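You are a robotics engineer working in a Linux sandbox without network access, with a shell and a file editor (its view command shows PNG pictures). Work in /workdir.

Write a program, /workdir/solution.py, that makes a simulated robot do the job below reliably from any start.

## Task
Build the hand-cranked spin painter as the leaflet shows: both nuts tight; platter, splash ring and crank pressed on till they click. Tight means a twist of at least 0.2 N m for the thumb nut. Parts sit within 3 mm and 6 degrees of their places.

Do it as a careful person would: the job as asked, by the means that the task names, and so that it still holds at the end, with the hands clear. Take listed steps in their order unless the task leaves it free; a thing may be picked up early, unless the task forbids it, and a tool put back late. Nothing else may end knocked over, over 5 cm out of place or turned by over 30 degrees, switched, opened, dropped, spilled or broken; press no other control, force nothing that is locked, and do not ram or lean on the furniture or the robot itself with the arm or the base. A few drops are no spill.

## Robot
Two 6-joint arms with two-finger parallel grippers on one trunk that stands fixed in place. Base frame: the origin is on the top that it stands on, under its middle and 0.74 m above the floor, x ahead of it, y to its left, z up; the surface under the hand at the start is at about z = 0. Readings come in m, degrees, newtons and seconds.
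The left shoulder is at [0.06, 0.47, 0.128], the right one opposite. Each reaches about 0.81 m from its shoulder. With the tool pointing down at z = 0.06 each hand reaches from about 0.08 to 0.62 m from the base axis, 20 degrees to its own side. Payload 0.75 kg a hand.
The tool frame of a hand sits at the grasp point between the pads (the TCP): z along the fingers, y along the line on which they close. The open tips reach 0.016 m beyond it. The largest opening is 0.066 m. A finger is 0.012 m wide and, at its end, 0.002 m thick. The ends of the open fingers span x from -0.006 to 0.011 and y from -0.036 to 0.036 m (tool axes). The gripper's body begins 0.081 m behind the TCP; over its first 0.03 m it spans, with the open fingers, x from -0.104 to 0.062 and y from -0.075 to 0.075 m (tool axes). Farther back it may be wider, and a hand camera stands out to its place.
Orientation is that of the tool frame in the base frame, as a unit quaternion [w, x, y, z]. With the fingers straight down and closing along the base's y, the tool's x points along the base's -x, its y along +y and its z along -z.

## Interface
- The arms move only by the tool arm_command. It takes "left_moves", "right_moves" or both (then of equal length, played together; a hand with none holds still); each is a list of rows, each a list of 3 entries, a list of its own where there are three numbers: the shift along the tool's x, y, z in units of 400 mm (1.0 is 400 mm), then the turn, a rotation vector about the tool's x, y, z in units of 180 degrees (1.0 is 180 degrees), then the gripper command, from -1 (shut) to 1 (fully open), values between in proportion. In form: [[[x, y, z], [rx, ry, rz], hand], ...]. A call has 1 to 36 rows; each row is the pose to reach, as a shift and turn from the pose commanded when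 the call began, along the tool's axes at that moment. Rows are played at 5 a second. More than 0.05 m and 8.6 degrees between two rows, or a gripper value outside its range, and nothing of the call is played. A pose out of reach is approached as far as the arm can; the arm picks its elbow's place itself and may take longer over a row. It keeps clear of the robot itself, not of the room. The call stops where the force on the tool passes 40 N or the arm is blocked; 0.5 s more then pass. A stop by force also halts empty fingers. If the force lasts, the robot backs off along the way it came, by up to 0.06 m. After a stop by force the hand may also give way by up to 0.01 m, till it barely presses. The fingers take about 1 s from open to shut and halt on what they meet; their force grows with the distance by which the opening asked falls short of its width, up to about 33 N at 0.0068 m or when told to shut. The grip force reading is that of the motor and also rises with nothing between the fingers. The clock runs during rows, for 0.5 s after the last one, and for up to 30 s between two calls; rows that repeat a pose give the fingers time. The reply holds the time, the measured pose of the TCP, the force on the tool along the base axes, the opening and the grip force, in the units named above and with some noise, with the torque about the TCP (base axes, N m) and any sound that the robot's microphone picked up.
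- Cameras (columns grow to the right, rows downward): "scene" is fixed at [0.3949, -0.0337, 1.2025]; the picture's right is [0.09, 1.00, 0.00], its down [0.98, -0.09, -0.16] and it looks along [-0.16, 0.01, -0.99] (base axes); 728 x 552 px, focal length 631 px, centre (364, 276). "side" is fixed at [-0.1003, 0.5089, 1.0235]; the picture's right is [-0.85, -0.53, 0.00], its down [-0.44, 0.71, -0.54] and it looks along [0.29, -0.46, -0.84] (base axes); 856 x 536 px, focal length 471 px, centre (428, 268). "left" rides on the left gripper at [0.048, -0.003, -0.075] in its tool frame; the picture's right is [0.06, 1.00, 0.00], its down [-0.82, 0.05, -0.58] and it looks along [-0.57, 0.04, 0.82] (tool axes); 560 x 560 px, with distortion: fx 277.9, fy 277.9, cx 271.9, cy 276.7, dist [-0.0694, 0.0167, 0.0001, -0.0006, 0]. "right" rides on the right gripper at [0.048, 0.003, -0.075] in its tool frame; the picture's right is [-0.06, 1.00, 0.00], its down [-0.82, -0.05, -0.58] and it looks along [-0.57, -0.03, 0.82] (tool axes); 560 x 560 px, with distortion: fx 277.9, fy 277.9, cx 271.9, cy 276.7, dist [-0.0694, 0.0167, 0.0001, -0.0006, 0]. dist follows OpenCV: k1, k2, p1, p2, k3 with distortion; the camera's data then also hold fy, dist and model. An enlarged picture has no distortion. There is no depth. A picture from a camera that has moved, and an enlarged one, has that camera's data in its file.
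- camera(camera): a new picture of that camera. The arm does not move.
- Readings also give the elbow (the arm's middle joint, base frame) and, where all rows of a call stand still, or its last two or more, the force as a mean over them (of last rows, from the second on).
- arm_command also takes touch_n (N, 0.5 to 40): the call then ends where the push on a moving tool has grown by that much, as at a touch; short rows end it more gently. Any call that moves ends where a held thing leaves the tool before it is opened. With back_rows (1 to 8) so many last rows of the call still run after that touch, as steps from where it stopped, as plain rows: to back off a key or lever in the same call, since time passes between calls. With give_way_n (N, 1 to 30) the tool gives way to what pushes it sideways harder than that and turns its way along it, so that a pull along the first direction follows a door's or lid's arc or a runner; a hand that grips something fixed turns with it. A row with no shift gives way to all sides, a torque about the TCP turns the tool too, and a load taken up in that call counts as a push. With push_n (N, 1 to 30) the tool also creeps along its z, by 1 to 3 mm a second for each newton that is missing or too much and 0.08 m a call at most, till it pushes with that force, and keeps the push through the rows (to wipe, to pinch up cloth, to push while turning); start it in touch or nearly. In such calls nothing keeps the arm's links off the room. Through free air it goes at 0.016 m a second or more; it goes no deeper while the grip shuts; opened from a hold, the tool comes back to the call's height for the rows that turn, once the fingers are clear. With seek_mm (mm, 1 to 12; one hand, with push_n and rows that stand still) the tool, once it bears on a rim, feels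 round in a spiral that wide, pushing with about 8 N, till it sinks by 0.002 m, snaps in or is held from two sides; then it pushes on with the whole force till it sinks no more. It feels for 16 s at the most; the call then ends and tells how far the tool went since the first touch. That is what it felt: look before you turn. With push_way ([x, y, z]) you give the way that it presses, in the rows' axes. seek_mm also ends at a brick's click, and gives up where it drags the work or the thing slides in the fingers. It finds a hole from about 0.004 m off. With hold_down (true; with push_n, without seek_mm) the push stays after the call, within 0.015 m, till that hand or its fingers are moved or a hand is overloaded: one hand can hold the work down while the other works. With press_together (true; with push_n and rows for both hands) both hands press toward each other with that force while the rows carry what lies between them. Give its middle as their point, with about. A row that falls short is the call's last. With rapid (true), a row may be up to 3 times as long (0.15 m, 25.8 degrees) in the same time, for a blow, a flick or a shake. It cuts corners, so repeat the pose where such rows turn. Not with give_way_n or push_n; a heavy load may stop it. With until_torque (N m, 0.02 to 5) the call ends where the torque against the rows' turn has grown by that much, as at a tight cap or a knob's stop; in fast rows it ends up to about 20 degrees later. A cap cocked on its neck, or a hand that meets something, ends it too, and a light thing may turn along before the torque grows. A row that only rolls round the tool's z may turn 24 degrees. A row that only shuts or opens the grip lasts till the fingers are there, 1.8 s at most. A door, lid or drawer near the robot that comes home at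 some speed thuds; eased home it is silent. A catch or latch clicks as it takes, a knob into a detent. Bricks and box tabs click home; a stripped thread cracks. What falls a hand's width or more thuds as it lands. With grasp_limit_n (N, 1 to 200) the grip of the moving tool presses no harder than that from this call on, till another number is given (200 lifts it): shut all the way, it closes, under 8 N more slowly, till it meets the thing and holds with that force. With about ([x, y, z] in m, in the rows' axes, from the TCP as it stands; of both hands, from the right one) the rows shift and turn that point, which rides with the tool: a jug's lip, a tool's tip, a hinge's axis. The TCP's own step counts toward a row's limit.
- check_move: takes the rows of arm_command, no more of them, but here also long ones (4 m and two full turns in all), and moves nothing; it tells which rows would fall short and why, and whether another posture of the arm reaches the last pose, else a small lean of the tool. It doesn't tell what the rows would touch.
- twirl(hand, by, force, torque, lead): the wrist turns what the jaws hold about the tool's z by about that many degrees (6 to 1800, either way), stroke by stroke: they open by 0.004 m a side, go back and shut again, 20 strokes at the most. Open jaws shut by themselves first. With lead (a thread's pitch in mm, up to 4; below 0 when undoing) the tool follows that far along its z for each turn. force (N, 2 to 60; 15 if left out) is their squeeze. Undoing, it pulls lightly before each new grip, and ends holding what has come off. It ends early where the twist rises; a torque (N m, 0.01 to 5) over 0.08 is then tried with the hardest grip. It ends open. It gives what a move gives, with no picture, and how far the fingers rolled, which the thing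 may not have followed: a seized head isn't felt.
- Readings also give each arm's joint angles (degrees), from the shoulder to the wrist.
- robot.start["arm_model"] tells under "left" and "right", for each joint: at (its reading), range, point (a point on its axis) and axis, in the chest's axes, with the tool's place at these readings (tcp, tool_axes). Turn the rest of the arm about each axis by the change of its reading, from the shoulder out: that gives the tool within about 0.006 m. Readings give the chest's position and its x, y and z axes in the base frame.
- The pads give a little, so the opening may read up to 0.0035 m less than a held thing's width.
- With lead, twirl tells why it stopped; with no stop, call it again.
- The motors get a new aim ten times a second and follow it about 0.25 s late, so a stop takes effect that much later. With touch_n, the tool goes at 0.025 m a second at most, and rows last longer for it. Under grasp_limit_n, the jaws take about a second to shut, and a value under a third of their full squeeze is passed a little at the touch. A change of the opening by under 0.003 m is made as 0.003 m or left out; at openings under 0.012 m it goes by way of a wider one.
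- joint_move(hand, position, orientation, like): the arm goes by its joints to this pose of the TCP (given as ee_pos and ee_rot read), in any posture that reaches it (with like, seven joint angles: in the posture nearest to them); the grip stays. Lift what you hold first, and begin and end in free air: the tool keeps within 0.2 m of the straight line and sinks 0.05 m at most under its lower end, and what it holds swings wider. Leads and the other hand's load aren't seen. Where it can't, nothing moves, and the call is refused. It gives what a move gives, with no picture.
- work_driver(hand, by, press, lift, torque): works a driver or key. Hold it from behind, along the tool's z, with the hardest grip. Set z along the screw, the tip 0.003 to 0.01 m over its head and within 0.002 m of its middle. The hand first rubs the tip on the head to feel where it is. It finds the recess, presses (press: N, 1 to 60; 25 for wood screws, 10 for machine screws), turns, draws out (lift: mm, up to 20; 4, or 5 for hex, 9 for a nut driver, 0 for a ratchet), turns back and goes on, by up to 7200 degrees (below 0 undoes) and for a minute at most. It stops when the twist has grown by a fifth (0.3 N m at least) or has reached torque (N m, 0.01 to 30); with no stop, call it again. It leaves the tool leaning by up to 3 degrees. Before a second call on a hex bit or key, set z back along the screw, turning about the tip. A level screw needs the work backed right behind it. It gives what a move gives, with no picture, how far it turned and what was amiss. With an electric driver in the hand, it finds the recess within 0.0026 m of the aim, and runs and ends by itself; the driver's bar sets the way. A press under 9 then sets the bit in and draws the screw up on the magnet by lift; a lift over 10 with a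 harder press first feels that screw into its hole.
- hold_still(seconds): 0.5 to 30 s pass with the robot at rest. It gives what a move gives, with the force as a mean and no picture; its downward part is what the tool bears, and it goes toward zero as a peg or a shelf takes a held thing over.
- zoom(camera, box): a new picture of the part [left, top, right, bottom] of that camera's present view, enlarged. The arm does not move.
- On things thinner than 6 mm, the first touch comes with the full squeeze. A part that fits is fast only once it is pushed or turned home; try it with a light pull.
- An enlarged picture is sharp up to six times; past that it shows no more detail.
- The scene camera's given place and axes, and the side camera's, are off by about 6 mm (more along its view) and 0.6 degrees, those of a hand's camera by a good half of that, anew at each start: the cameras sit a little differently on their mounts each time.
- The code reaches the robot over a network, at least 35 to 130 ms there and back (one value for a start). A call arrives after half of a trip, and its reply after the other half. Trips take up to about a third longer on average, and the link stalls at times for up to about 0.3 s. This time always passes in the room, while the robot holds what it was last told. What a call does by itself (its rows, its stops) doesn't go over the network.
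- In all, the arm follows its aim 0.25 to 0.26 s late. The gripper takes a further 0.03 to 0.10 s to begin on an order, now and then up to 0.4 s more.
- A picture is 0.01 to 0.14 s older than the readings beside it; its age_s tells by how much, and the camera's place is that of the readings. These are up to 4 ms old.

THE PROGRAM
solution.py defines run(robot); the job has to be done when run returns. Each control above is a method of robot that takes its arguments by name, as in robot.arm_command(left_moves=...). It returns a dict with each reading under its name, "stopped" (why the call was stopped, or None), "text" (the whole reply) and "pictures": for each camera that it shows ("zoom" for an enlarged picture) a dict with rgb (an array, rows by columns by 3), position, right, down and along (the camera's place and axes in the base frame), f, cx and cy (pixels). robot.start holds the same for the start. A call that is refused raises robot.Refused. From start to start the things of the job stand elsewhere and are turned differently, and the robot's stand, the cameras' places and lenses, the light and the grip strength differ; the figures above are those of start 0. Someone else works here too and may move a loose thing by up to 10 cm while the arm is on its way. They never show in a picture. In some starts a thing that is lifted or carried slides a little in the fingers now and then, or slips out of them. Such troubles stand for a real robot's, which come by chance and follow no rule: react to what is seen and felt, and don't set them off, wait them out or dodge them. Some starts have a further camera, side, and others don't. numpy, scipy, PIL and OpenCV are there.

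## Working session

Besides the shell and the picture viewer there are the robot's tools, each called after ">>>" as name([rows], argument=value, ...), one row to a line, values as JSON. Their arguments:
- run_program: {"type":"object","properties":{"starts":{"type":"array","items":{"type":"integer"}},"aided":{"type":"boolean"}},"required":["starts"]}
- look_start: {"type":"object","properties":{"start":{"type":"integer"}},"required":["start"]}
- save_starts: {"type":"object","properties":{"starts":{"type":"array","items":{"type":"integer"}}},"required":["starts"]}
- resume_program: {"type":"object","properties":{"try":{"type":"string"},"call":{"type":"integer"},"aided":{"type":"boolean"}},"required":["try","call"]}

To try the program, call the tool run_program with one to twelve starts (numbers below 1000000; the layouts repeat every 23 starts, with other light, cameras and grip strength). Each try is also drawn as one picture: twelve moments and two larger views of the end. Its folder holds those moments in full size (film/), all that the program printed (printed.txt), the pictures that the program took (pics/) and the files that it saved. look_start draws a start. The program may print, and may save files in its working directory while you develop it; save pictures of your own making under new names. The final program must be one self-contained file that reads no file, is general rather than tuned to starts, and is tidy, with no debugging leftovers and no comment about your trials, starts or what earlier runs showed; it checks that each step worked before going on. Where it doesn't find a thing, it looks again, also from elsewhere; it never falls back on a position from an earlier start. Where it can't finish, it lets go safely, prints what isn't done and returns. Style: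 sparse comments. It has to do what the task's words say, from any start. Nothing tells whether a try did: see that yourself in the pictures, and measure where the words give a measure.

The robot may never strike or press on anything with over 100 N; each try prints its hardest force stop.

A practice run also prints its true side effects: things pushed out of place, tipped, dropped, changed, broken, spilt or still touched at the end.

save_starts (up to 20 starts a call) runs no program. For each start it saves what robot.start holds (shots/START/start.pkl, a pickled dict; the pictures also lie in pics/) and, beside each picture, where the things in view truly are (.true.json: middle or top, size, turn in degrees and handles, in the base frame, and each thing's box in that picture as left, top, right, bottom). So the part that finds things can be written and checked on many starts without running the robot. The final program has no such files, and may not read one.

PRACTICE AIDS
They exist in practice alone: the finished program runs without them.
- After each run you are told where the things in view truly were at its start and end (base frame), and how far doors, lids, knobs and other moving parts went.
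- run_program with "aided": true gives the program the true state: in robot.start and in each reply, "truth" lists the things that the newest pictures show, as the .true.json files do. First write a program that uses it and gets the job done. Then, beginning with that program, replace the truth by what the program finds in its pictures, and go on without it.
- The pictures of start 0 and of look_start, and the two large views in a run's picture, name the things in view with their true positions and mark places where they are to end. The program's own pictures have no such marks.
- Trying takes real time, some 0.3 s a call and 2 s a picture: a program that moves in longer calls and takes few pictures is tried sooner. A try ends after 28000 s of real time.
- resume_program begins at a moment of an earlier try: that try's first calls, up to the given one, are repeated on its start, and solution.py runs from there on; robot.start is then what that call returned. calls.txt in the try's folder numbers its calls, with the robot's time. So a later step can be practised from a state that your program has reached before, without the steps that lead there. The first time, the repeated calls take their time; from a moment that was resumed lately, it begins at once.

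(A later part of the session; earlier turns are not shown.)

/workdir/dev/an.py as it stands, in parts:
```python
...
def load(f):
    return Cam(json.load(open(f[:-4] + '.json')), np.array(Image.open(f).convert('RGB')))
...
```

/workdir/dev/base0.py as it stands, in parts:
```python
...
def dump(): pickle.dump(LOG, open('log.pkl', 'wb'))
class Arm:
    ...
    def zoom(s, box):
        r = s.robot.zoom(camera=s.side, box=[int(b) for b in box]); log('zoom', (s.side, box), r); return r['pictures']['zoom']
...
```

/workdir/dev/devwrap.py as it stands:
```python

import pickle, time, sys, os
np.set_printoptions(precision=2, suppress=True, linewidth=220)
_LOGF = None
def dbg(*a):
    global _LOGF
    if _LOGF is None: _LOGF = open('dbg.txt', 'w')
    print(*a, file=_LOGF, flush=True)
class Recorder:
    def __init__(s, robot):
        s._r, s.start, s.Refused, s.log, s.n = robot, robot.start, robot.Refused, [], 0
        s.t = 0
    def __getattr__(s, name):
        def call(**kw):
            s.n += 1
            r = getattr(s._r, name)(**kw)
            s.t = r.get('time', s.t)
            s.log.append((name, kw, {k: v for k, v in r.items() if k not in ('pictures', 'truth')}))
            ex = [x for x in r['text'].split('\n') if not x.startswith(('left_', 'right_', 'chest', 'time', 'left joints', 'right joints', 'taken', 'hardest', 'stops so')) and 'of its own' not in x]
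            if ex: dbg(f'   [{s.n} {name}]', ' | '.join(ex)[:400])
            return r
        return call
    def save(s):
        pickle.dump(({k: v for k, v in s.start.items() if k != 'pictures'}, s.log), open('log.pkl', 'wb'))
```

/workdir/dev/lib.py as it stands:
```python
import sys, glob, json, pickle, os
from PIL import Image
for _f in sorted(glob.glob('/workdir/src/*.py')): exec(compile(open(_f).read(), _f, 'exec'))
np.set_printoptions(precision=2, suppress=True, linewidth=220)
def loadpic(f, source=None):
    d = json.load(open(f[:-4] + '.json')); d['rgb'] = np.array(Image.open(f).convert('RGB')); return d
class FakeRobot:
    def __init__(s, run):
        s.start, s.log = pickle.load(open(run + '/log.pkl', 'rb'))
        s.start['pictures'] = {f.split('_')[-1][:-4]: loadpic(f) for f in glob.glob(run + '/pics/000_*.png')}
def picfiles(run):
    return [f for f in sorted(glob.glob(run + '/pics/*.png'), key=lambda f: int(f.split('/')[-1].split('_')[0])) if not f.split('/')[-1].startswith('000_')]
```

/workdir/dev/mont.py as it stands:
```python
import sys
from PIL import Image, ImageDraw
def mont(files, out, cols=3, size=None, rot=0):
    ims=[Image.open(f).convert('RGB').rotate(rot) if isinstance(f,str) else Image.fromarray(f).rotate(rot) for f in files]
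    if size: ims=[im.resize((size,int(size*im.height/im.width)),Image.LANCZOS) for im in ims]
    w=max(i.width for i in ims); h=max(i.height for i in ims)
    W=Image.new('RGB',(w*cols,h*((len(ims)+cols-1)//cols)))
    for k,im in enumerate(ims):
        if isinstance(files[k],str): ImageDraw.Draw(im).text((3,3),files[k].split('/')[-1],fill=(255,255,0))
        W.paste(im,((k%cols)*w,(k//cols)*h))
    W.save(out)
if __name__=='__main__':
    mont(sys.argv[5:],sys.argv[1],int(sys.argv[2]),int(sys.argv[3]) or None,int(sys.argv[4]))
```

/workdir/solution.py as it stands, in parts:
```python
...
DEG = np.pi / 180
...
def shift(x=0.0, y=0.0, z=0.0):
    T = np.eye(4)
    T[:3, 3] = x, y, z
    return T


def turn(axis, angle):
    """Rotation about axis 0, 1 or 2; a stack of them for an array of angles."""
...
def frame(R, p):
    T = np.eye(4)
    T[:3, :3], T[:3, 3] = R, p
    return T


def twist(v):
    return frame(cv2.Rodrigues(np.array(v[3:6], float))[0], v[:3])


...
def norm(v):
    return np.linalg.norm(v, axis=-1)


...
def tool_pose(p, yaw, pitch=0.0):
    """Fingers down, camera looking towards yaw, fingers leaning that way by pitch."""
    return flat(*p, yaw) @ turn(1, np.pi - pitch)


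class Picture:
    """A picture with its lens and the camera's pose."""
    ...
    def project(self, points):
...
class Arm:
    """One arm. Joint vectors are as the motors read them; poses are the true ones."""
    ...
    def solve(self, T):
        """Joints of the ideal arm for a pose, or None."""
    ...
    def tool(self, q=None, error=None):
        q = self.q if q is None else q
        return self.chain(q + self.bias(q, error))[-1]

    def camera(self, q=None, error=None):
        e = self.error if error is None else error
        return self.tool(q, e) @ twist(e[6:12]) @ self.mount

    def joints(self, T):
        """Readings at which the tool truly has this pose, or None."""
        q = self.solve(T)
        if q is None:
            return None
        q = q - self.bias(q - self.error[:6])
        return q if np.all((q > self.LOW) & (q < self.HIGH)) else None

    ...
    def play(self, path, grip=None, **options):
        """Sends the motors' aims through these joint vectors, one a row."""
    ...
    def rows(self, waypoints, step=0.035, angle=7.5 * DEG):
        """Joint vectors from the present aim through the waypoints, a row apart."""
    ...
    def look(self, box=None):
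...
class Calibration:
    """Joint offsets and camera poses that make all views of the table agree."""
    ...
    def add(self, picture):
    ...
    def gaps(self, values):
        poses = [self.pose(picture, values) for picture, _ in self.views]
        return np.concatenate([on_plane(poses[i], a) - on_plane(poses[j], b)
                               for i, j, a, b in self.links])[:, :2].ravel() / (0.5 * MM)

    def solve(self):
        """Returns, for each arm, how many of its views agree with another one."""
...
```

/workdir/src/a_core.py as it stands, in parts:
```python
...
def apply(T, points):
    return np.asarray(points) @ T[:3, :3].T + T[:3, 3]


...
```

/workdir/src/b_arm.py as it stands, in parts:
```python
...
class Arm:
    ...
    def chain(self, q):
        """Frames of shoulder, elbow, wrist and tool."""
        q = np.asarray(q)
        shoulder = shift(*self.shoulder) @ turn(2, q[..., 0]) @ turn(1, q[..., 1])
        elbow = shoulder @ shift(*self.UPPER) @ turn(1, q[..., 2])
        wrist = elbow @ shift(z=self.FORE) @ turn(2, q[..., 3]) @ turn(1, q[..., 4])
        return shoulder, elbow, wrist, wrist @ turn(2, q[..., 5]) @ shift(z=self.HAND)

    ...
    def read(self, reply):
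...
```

```bash
cd /workdir; cat > dev/calrun.py <<'EOF'
VIEWS = [(0.30, 0.30, 0.15, 30, 0, 0), (0.30, 0.28, 0.13, 120, -10, 0), (0.19, 0.17, 0.14, 150, 0, 15), (0.15, 0.06, 0.14, 60, 20, 0),
         (0.17, 0.0, 0.13, 0, -10, -12), (0.28, 0.02, 0.14, 100, 0, 0), (0.22, 0.12, 0.2, 40, -20, 0), (0.32, 0.25, 0.14, -50, 5, 10)]
def park(arm):
    s = np.sign(arm.shoulder[1])
    arm.play(arm.rows([arm.joints(tool_pose((0.36, s * 0.45, 0.24), 0))]))
def calibrate(robot):
    arms = {s: Arm(robot, s) for s in ('left', 'right')}
    fixed = [c for c in ('scene', 'side') if c in robot.start['pictures']]
    cal = Calibration(arms, fixed)
    for arm in arms.values(): park(arm)
    for c in fixed:
        cal.add(Picture(robot.camera(camera=c)['pictures'][c], c))
    P = Picture(robot.start['pictures']['scene'], 'scene')
    for x, y in [(0.1, -0.2), (0.1, 0.2), (0.38, -0.25), (0.38, 0.25)]:
        uv = P.project(np.array([x, y, 0])); h = P.size / 6
        uv = np.clip(uv, h, P.size - h)
        cal.add(Picture(robot.zoom(camera='scene', box=[int(v) for v in (*(uv - h), *(uv + h))])['pictures']['zoom'], 'scene'))
    for arm in arms.values():
        s = np.sign(arm.shoulder[1])
        for x, y, z, yaw, pitch, roll in VIEWS:
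            q = arm.joints(tool_pose((x, s * y, z), -s * yaw * DEG, pitch * DEG) @ turn(0, s * roll * DEG))
            arm.play(arm.rows([q]) + [q, q]); cal.add(arm.look())
        park(arm)
    dbg(cal.solve(), np.median(np.abs(cal.gaps(cal.values))) * .5)
    return arms, cal
def view_pose(arm, target, yaw, pitch, dist):
    T = tool_pose((0, 0, 0), yaw, pitch)
    C = T @ twist(arm.error[6:12]) @ arm.mount
    return shift(*(np.array(target) - C[:3, 3] - dist * C[:3, 2])) @ T
def goto(arm, T, high=0.2):
    now = arm.tool(); qs = []
    for X in (frame(now[:3, :3], [*now[:2, 3], max(high, now[2, 3])]), frame(T[:3, :3], [*T[:2, 3], max(high, T[2, 3])]), T):
        q = arm.joints(X)
        if q is not None: qs.append(q)
    if q is None: return False
    arm.play(arm.rows(qs) + [q, q]); return True
def zoom_on(arm, target, radius):
    P = Picture(arm.robot.start['pictures'][arm.side], arm.side); P.T = arm.camera()
    uv = P.project(np.array(target)); h = max(47, P.f * radius / norm(np.array(target) - P.eye))
    uv = np.clip(uv, h, P.size - h)
    return arm.look((*(uv - h), *(uv + h)))
def pack(p):
    return dict(p.__dict__)
EOF
cat > dev/e6.py <<'EOF'
def run(robot):
    robot = Recorder(robot)
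    arms, cal = calibrate(robot)
    out = []
    J = [('right', 'small', (0.18, -0.247, 0.03), 0.04, [(60, -30, .19), (100, 25, .24), (-10, 25, .24)]),
         ('right', 'medium', (0.0, -0.155, 0.013), 0.042, [(100, -30, .19), (100, 20, .24), (140, 20, .24)]),
         ('right', 'spacer', (0.109, -0.153, 0.018), 0.025, [(80, -33, .18), (60, 20, .24)]),
         ('right', 'collar', (0.07, -0.038, 0.004), 0.02, [(90, -33, .17), (90, 15, .22)]),
         ('right', 'crank', (0.375, -0.26, 0.012), 0.045, [(20, -33, .18), (70, 15, .24), (-20, 15, .24), (-90, 5, .22), (160, -5, .22)]),
         ('right', 'large', (0.402, -0.424, 0.026), 0.09, [(10, -30, .22), (0, 25, .26), (-60, 15, .24)]),
         ('right', 'nut', (0.426, -0.181, 0.007), 0.02, [(30, -15, .2), (20, 15, .24)]),
         ('right', 'washers', (0.428, -0.09, 0.014), 0.055, [(30, -10, .2), (60, 15, .24), (0, 15, .26)]),
         ('right', 'postR', (0.249, -0.115, 0.04), 0.055, [(60, 0, .22), (20, 25, .26)]),
         ('right', 'axleL', (0.25, -0.035, 0.03), 0.04, [(60, 0, .22), (20, 25, .26)]),
         ('right', 'bridgeR', (0.36, -0.09, 0.02), 0.075, [(50, -20, .22), (20, 20, .26), (90, 20, .26)]),
         ('left', 'axles', (0.25, 0.068, 0.03), 0.045, [(-50, 0, .22), (-10, 25, .26)]),
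         ('left', 'postL', (0.253, 0.175, 0.04), 0.055, [(-50, -25, .22), (-10, 25, .26)]),
         ('left', 'bush', (0.36, 0.08, 0.02), 0.035, [(-50, -25, .2), (-20, 20, .26)]),
         ('left', 'bridgeL', (0.36, 0.15, 0.02), 0.055, [(-50, -25, .2), (-80, 20, .26)]),
         ('left', 'tub', (0.283, 0.274, 0.028), 0.08, [(-40, -33, .24), (-40, -5, .24), (-60, 25, .28)]),
         ('left', 'platter', (0.27, 0.47, 0.01), 0.07, [(0, -25, .2), (-60, 20, .26), (20, 15, .24)]),
         ('left', 'ring', (0.53, 0.33, 0.01), 0.09, [(-20, -25, .22), (-20, 25, .26)]),
         ('left', 'canvas', (0.057, 0.279, 0.009), 0.045, [(-90, -25, .2), (-140, 15, .24)])]
    last = 'right'
    for side, name, tgt, rad, views in J:
        arm = arms[side]
        if side != last: goto(arms[last], tool_pose((0.36, -0.45, 0.24), 0)); last = side
        for yaw, pitch, dist in views:
            if not goto(arm, view_pose(arm, tgt, yaw * DEG, pitch * DEG, dist), 0.17): dbg('no', name, yaw, pitch); continue
            out.append((name, pack(zoom_on(arm, tgt, rad))))
    goto(arm, tool_pose((0.3, 0.45, 0.12), 0))
    for g in (1, 0.5, 0, -0.4, -0.7, -1):
        arm.play([arm.aim] * 5, grip=g); out.append(('fingers', pack(arm.look()))); out.append(('fingers', pack(arm.look((100, 130, 440, 470)))))
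    pickle.dump((out, {s: (a.error, a.mount) for s, a in arms.items()}), open('views.pkl', 'wb'))
    robot.save()
EOF
cat src/*.py dev/devwrap.py dev/calrun.py dev/e6.py > solution.py
```

```text
(no output)
```

>>> run_program(starts=[0])

```text
start 0: the program ran to its end; ended at 261 s after 159 calls; force stops 0; side effects: none; picture: runs/008_start0/film.png
truly, at the start (base frame, m): spinner base middle [0.251, 0.03, 0.038], turned -91.0 degrees; axle collar middle [0.311, -0.302, 0.004], turned -151.0 degrees; axle collar middle [0.07, -0.038, 0.004], turned 64.0 degrees; axle collar middle [0.166, -0.306, 0.004], turned 166.0 degrees; large gear middle [0.402, -0.424, 0.026], turned -46.0 degrees; medium gear middle [0.0, -0.155, 0.013], turned 2.0 degrees; small gear middle [0.18, -0.247, 0.03], turned 178.0 degrees; bridge plate middle [0.36, 0.02, 0.02], turned -90.0 degrees; long spacer middle [0.109, -0.153, 0.018], turned 59.0 degrees; washer middle [0.425, -0.066, 0.014], turned -85.0 degrees; long spacer middle [0.285, -0.439, 0.018], turned 59.0 degrees; washer middle [0.43, -0.118, 0.014], turned -85.0 degrees; splash tub middle [0.283, 0.274, 0.028], turned -90.0 degrees; small blank canvas middle [0.057, 0.279, 0.009], turned -160.0 degrees; thumb nut middle [0.426, -0.181, 0.007], turned 162.0 degrees; thumb nut middle [0.438, 0.118, 0.007], turned 62.0 degrees
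truly, at the end (base frame, m): spinner base middle [0.251, 0.03, 0.038], turned -91.0 degrees; axle collar middle [0.311, -0.302, 0.004], turned -151.0 degrees; axle collar middle [0.07, -0.038, 0.004], turned 64.0 degrees; axle collar middle [0.166, -0.306, 0.004], turned 166.0 degrees; large gear middle [0.402, -0.424, 0.026], turned -46.0 degrees; medium gear middle [0.0, -0.155, 0.013], turned 2.0 degrees; small gear middle [0.18, -0.247, 0.03], turned 178.0 degrees; bridge plate middle [0.36, 0.02, 0.02], turned -90.0 degrees; long spacer middle [0.109, -0.153, 0.018], turned 59.0 degrees; washer middle [0.425, -0.066, 0.014], turned -85.0 degrees; long spacer middle [0.285, -0.439, 0.018], turned 59.0 degrees; washer middle [0.43, -0.118, 0.014], turned -85.0 degrees; splash tub middle [0.283, 0.274, 0.028], turned -90.0 degrees; small blank canvas middle [0.057, 0.279, 0.009], turned -160.0 degrees; thumb nut middle [0.426, -0.181, 0.007], turned 162.0 degrees; thumb nut middle [0.438, 0.118, 0.007], turned 62.0 degrees
```

```bash
cd /workdir/dev; cat ../runs/008_start0/dbg.txt | cut -c1-200 | head -20; cat >> lib.py <<'EOF'
from mont import mont
def unpack(d):
    p = Picture.__new__(Picture); p.__dict__.update(d); return p
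def loadviews(run):
    out, arms = pickle.load(open(run + '/views.pkl', 'rb'))
    return [(n, unpack(d)) for n, d in out], arms
EOF
python - <<'EOF'
from lib import *
V,a=loadviews('../runs/008_start0')
print([(i,n) for i,(n,p) in enumerate(V)])
ims=[p.rgb[::-1,::-1].copy() for n,p in V]
mont(ims[:20],'../v/m1.png',5,390); mont(ims[20:40],'../v/m2.png',5,390); mont(ims[40:],'../v/m3.png',5,390)
EOF
```

```text
{'left': 7, 'right': 8} 0.16071237436893204
   [47 arm_command] the right upper arm leant on something, up to 47 N | stopped in row 9 (right hand): the arm was blocked; the commanded pose is now the measured one
   [49 arm_command] the right upper arm leant on something, up to 26 N | stopped in row 4 (right hand): the arm was blocked (upper arm on something outside); the commanded pose is now the measured one
   [51 arm_command] the right upper arm leant on something, up to 36 N | stopped in row 3 (right hand): the arm was blocked (upper arm on something outside); the commanded pose is now the measured one
   [53 arm_command] the right upper arm leant on something, up to 60 N | stopped in row 4 (right hand): the arm was blocked (upper arm on something outside); the commanded pose is now the measured one
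   [55 arm_command] the right upper arm leant on something, up to 29 N
   [57 arm_command] the right upper arm leant on something, up to 44 N | stopped in row 11 (right hand): the arm was blocked (upper arm on something outside); the commanded pose is now the measured on
   [59 arm_command] right hand out of reach, approached as far as the arm can: row 8 (row 8: the arm would meet the robot's body; short by 0.034 m and 7.0 degrees)
   [63 arm_command] the right upper arm leant on something, up to 36 N | stopped in row 5 (right hand): the arm was blocked (upper arm on something outside); the commanded pose is now the measured one
   [65 arm_command] the right upper arm leant on something, up to 7 N
   [76 arm_command] the right upper arm leant on something, up to 31 N | stopped in row 10 (right hand): the arm was blocked (upper arm on something outside); the commanded pose is now the measured on
[(0, 'small'), (1, 'small'), (2, 'small'), (3, 'medium'), (4, 'medium'), (5, 'medium'), (6, 'spacer'), (7, 'spacer'), (8, 'collar'), (9, 'collar'), (10, 'crank'), (11, 'crank'), (12, 'crank'), (13, 'crank'), (14, 'crank'), (15, 'large'), (16, 'large'), (17, 'large'), (18, 'nut'), (19, 'nut'), (20, 'washers'), (21, 'washers'), (22, 'washers'), (23, 'postR'), (24, 'postR'), (25, 'axleL'), (26, 'axleL'), (27, 'bridgeR'), (28, 'bridgeR'), (29, 'bridgeR'), (30, 'axles'), (31, 'axles'), (32, 'postL'), (33, 'postL'), (34, 'bush'), (35, 'bush'), (36, 'bridgeL'), (37, 'bridgeL'), (38, 'tub'), (39, 'tub'), (40, 'tub'), (41, 'platter'), (42, 'platter'), (43, 'platter'), (44, 'ring'), (45, 'ring'), (46, 'canvas'), (47, 'canvas'), (48, 'fingers'), (49, 'fingers'), (50, 'fingers'), (51, 'fingers'), (52, 'fingers'), (53, 'fingers'), (54, 'fingers'), (55, 'fingers'), (56, 'fingers'), (57, 'fingers'),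 (58, 'fingers'), (59, 'fingers')]
```

View /workdir/v/m1.png

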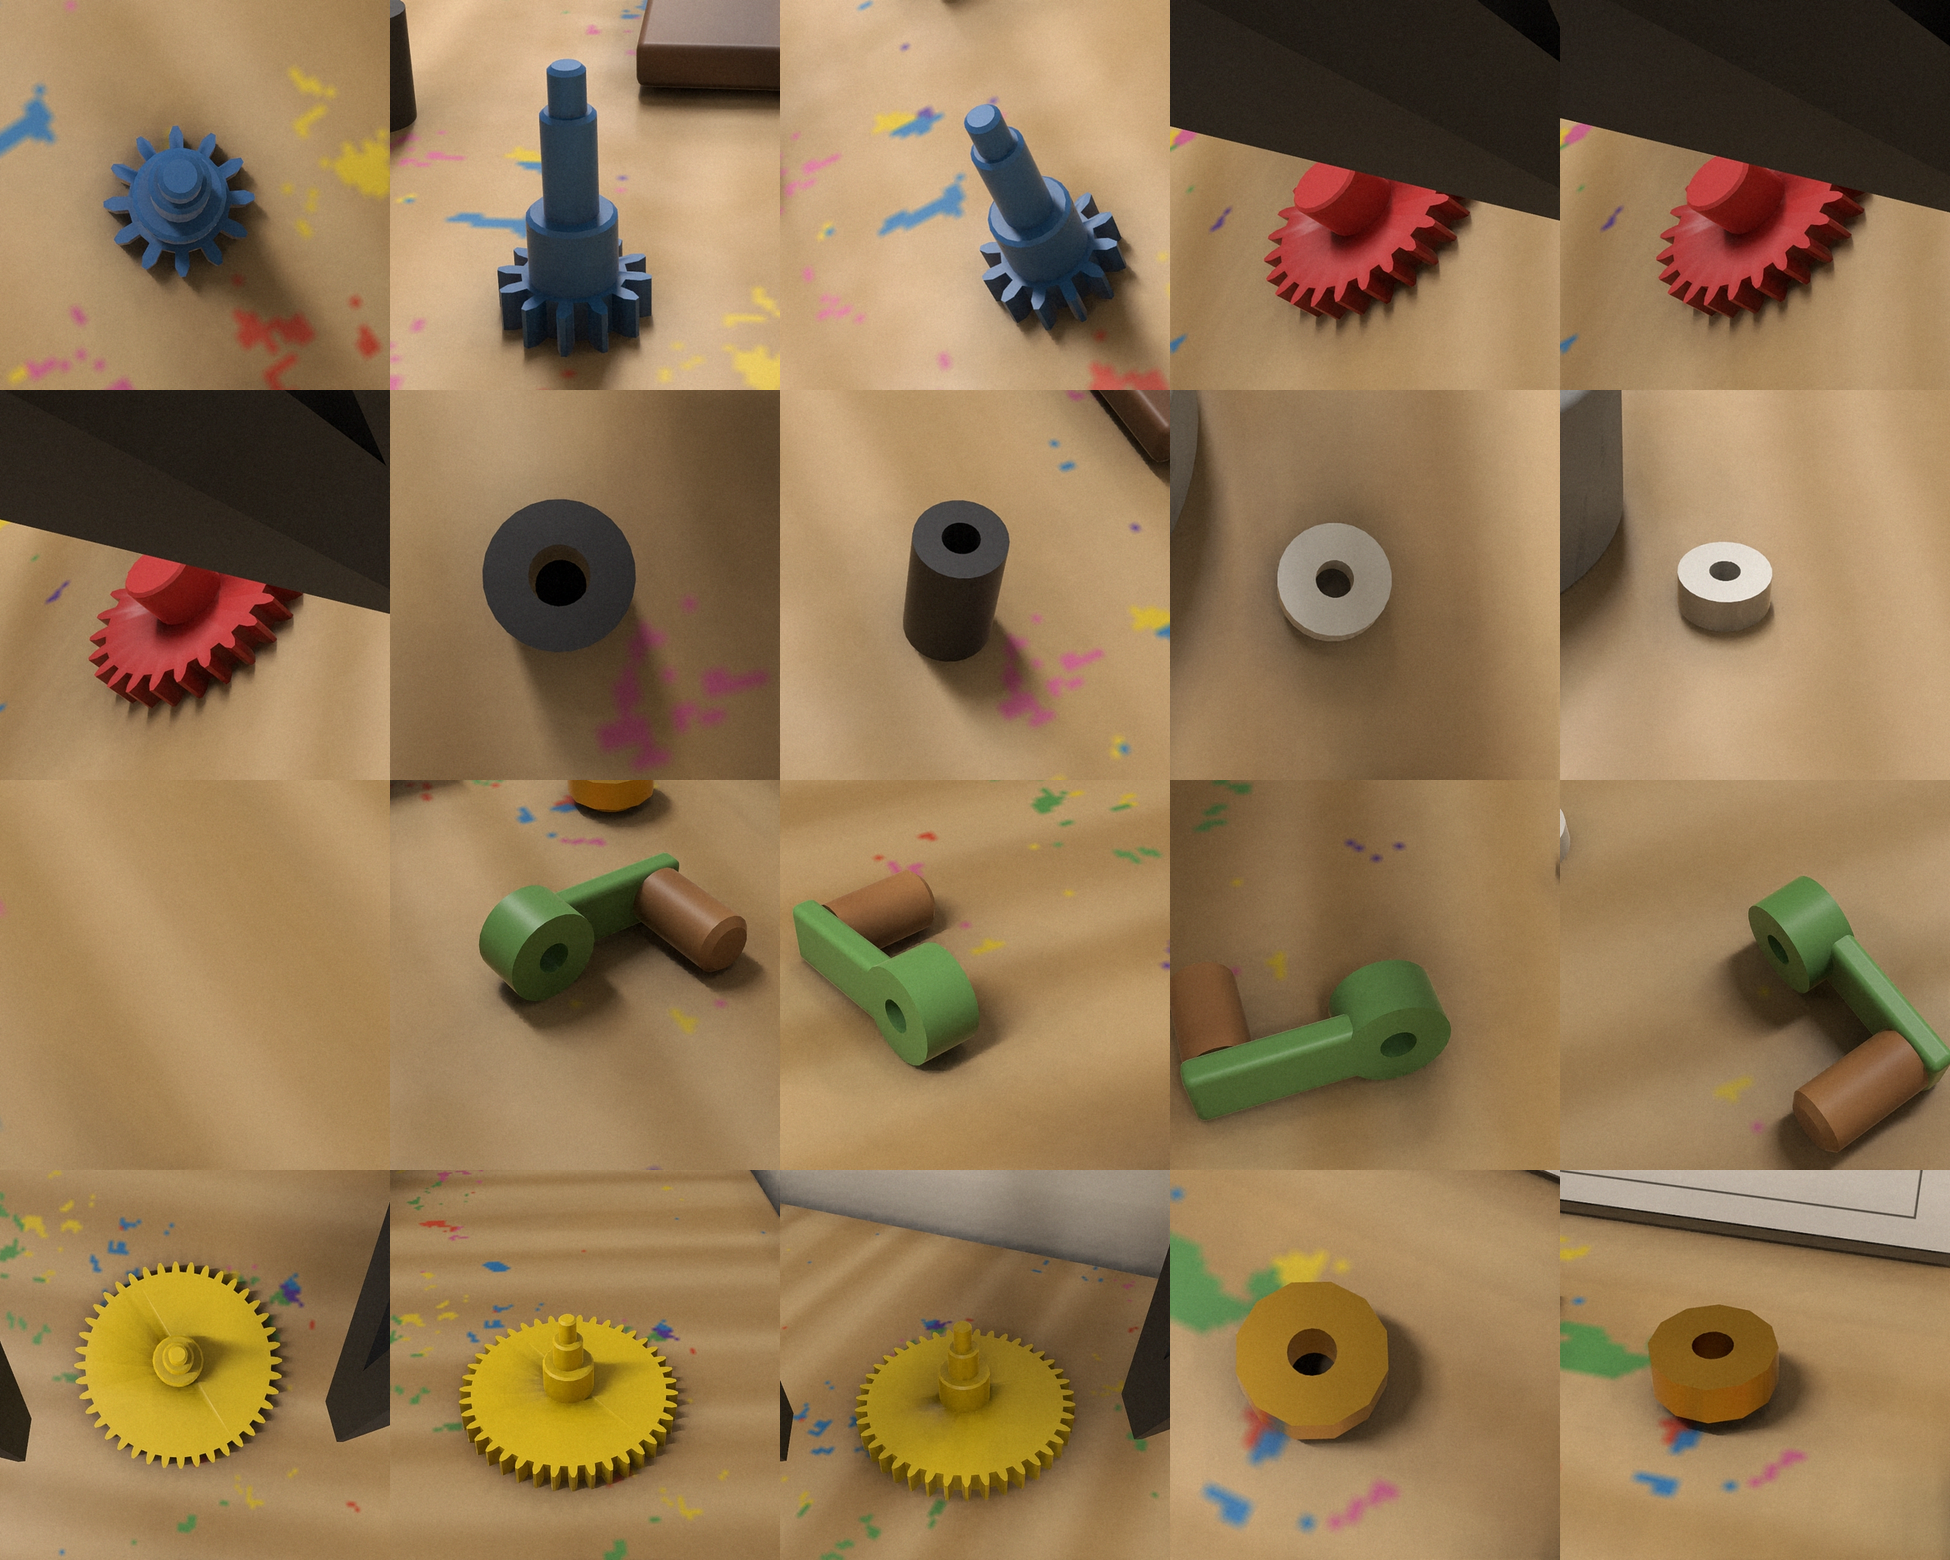

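View /workdir/v/m2.png

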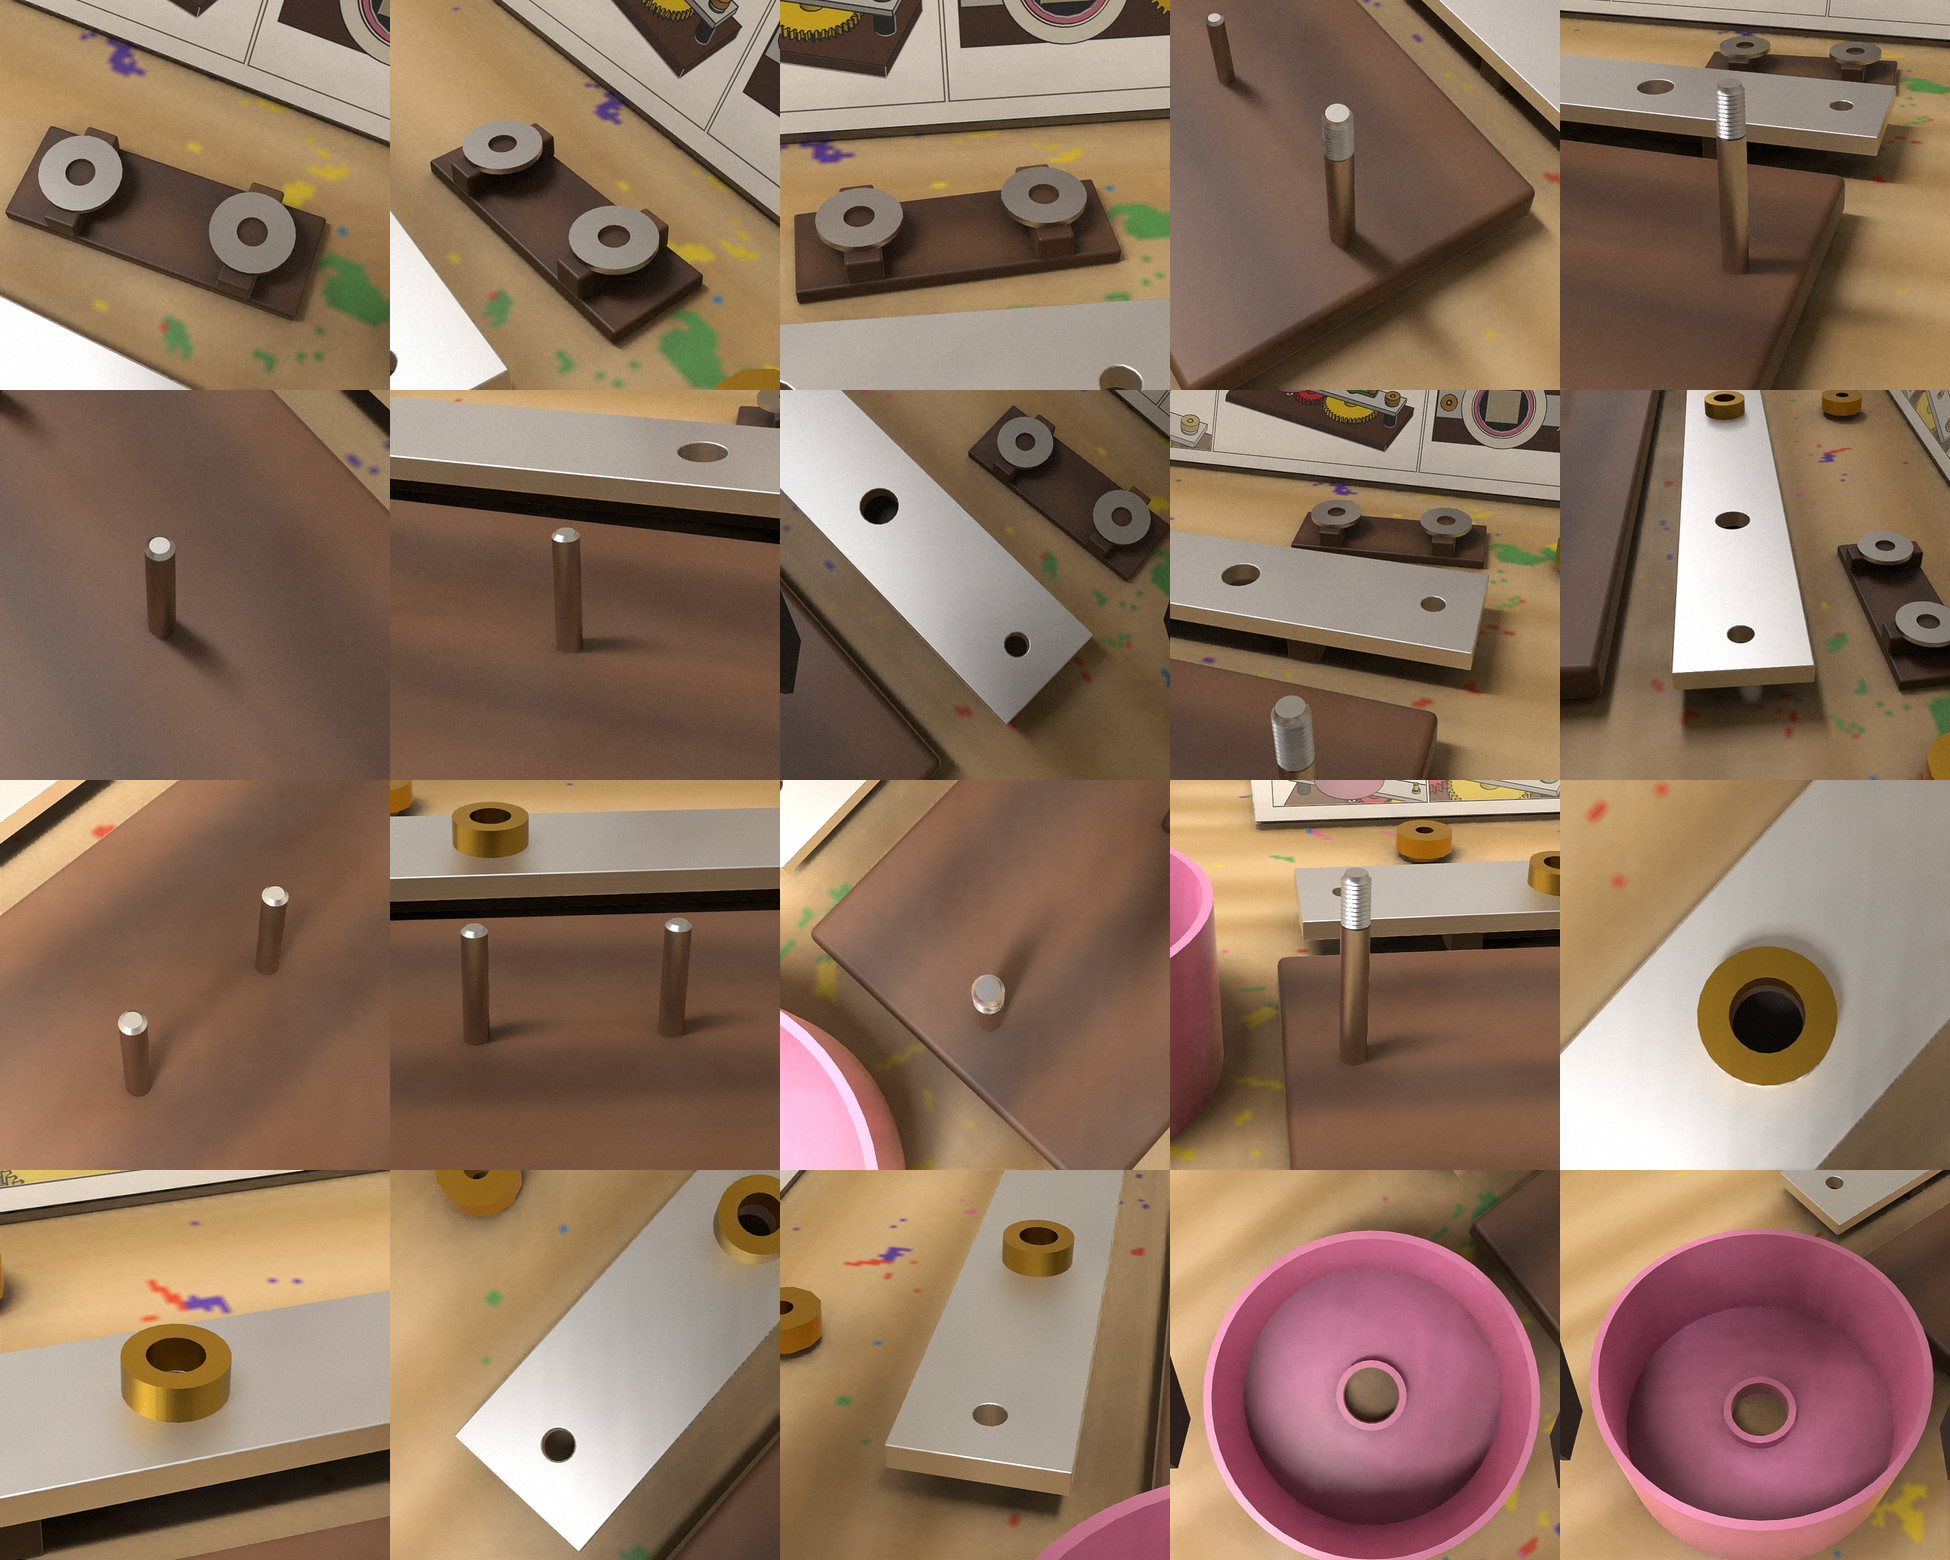

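View /workdir/v/m3.png

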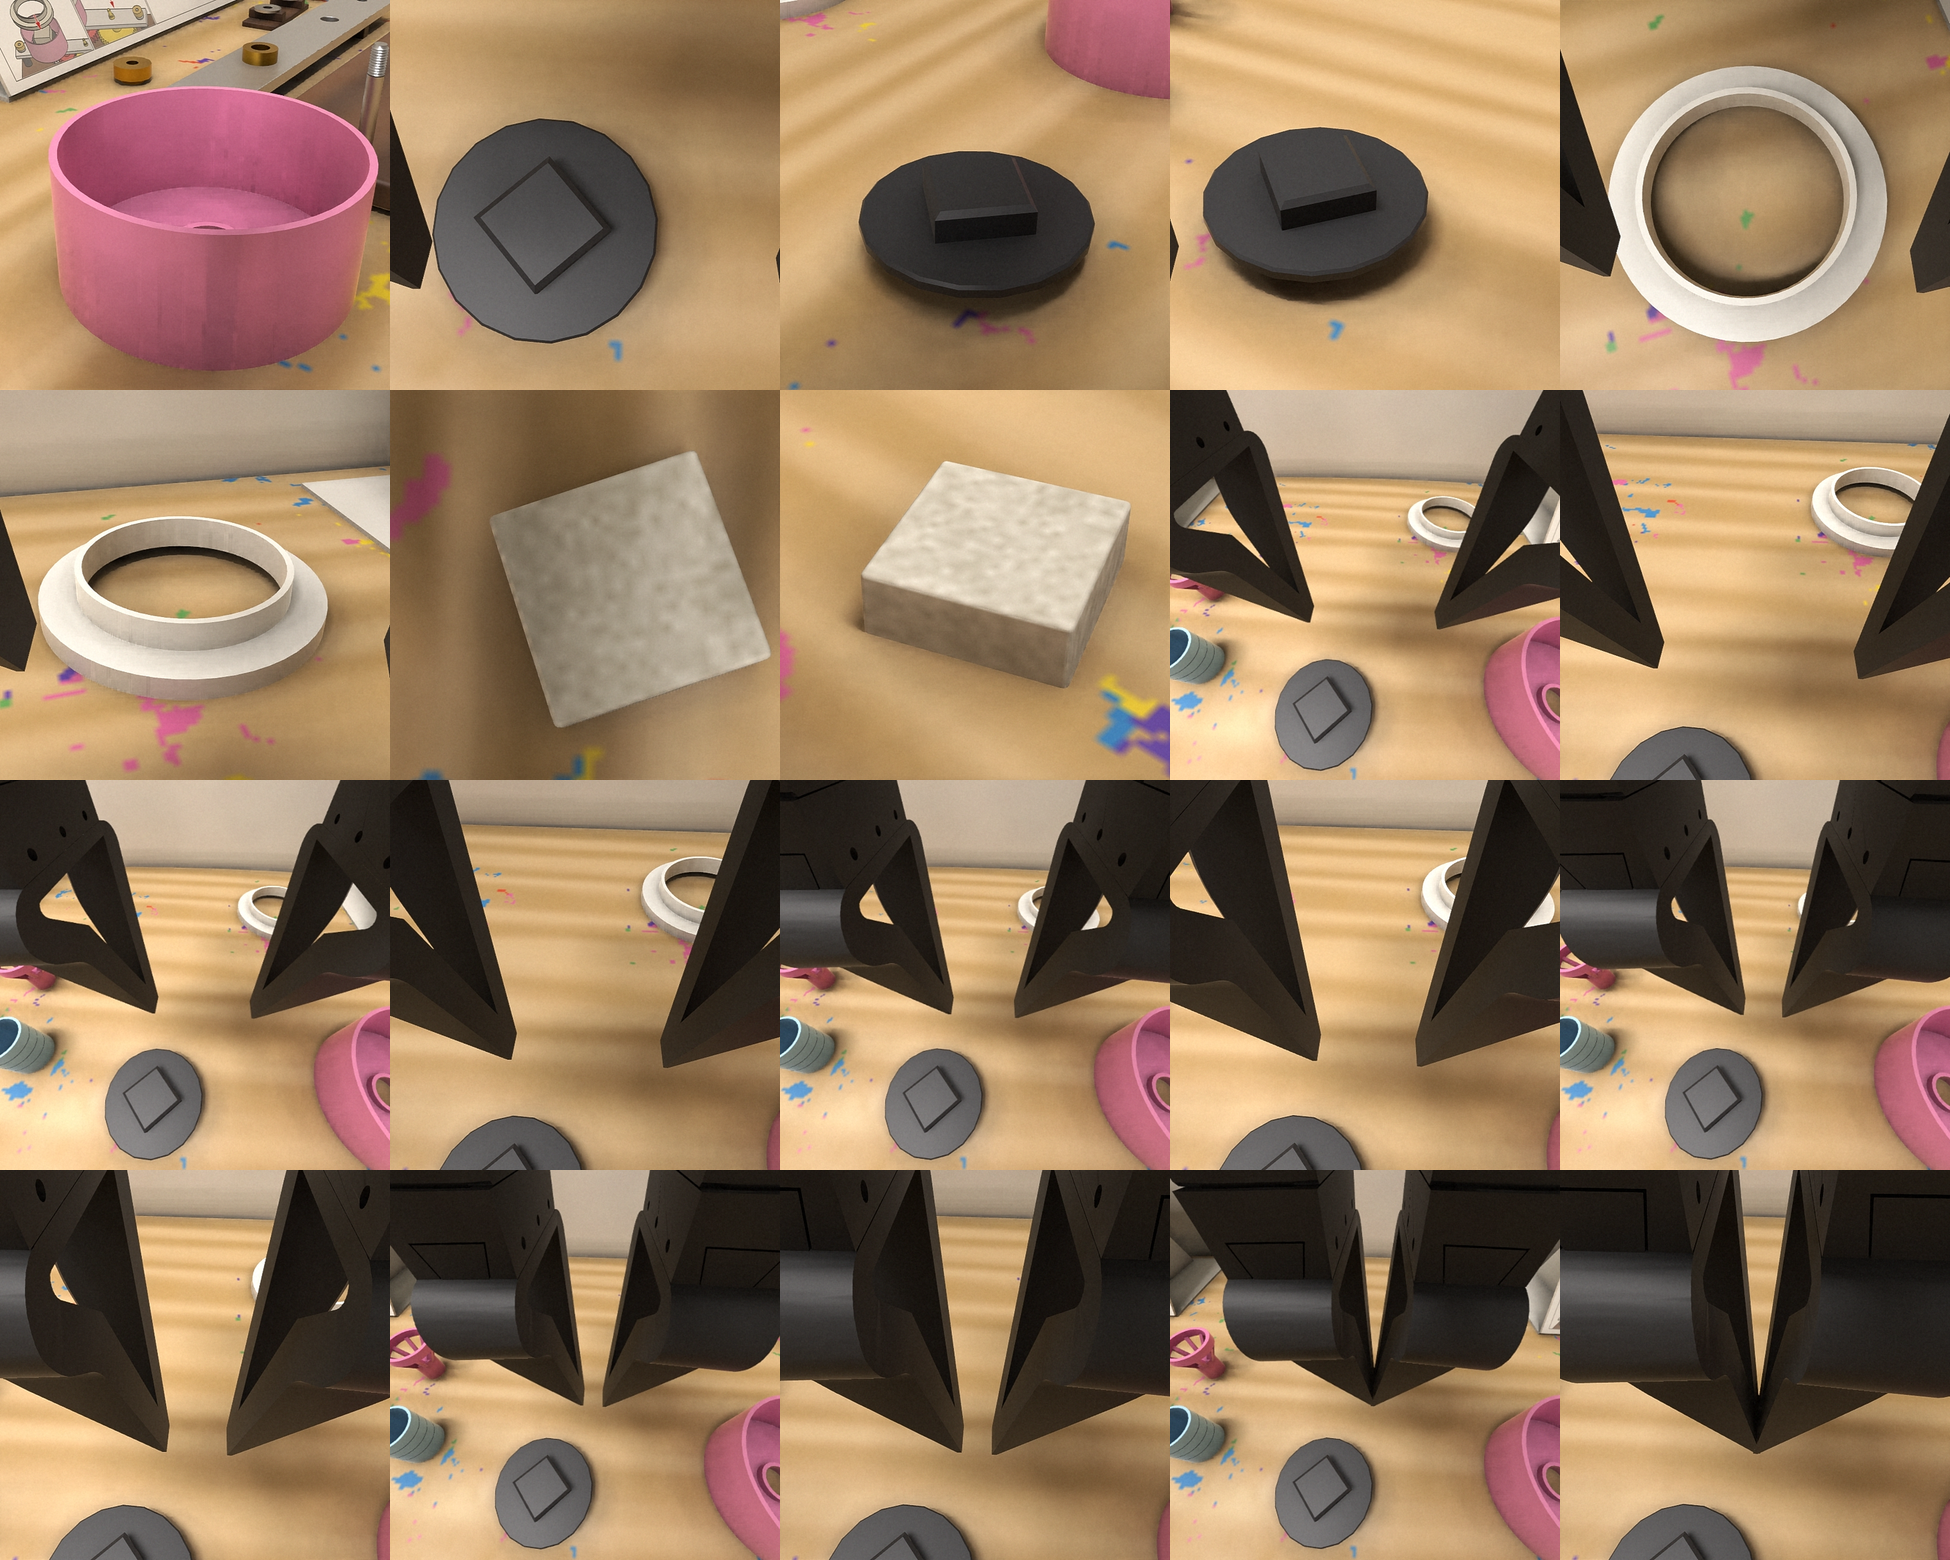

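```bash
cd /workdir/dev; python - <<'EOF'
from lib import *
rb=FakeRobot('../runs/008_start0'); a=Arm(rb,'right')
for i,(n,kw,r) in enumerate(rb.log):
    if n=='arm_command' and 'right_moves' in kw and 44<i<80:
        a.read(r); s,e,w,t=a.chain(a.q)
        print(i+1,(a.q/DEG).round(),'corner',apply(s,[0,0,.3])*1000,'elbow',e[:3,3]*1000,'tcp',t[:3,3]*1000,'STOP' if r['stopped'] else '')
print(rb.start['arm_model']['right'].keys()); print(rb.start['arm_model']['right']['range'])
EOF
python mont.py ../v/m1.png 3 640 0 $(for i in 0 1 2 3 5 8; do ls ../shots/$i/pics/000_side.png 2>/dev/null; done)
```

```text
47 [ 27. -32. 133.  10.  85. -37.] corner [ -83.54 -542.1   381.37] elbow [ -38.64 -519.54  413.23] tcp [ 189.17 -364.68  160.52] STOP
49 [ 27. -32. 132.  11.  88. -42.] corner [ -79.91 -541.67  383.52] elbow [ -34.8  -518.56  414.69] tcp [ 187.22 -360.42  169.  ] STOP
51 [ 27. -32. 132.  11.  87. -41.] corner [ -80.38 -542.42  383.05] elbow [ -35.42 -519.23  414.38] tcp [ 187.29 -360.79  168.13] STOP
53 [ 27. -32. 131.  13.  85. -49.] corner [ -80.49 -542.59  382.94] elbow [ -35.57 -519.38  414.3 ] tcp [ 192.61 -350.22  170.09] STOP
55 [ 81.  18.  95.  -2. 100.   3.] corner [  74.89 -380.04  413.81] elbow [  84.15 -324.11  395.72] tcp [ 119.   -161.92  111.9 ] 
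57 [101. -22. 124. -14.  81.  42.] corner [  81.16 -582.29  405.39] elbow [  70.97 -528.23  428.05] tcp [  64.98 -236.42  176.1 ] STOP
59 [ 91.  31.  70.  -5. 107.   7.] corner [  57.8  -313.49  383.93] elbow [  57.08 -262.74  352.89] tcp [ 70.9  -64.3  119.08] 
61 [ 95. -14. 131. -12.  44.  15.] corner [  66.29 -543.6   418.76] elbow [  61.38 -486.14  433.41] tcp [  62.29 -153.43  109.43] 
63 [102. -22. 128. -19.  56.  25.] corner [  83.74 -581.52  405.49] elbow [  72.28 -527.69  428.1 ] tcp [  51.51 -172.13  164.03] STOP
65 [ 12. -12. 129.  14.  57. -64.] corner [  -2.11 -482.75  421.22] elbow [  54.86 -471.06  433.8 ] tcp [ 332.4 -372.8  105.8] 
67 [ 59.  -3. 118. -19.  63.  89.] corner [  53.21 -481.34  427.71] elbow [  83.74 -430.33  430.33] tcp [ 276.19 -218.61  109.69] 
69 [ 44.  20.  85.  -5.  79. 136.] corner [ 134.77 -397.01  409.22] elbow [ 174.68 -358.05  388.49] tcp [ 385.1  -178.4   112.09] 
71 [  27.   12.   87.   -5.   79. -130.] corner [ 115.46 -441.26  421.42] elbow [ 167.13 -414.48  409.04] tcp [ 442.51 -291.8   162.01] 
72 [  27.   12.   94.   -5.   71. -130.] corner [ 116.68 -440.63  421.13] elbow [ 168.31 -413.89  408.47] tcp [ 440.31 -292.59  123.59] 
74 [  9.  17.  88.  -2. 107.  -0.] corner [ 144.71 -457.3   415.51] elbow [ 201.11 -448.85  398.52] tcp [ 388.6  -428.81  153.79] 
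76 [ 22. -39. 136. -11.  69.  26.] corner [-113.86 -539.38  362.43] elbow [ -70.68 -522.14  399.56] tcp [ 266.   -425.76  173.5 ] STOP
78 [ 36.  -1. 113. -19.  71. 104.] corner [  53.69 -474.59  427.9 ] elbow [ 101.78 -439.59  429.45] tcp [ 358.46 -327.79  128.5 ] 
80 [38. 27. 75. -1. 94. 11.] corner [ 166.39 -386.32  395.73] elbow [ 208.13 -353.49  368.88] tcp [ 399.99 -206.6   116.31] 
dict_keys(['at', 'range', 'point', 'axis', 'slides', 'tcp', 'tool_axes'])
[[-175.0, 175.0], [-104.0, 70.0], [0.0, 0.0], [2.0, 178.0], [-175.0, 175.0], [-105.0, 126.0], [-175.0, 175.0]]
```

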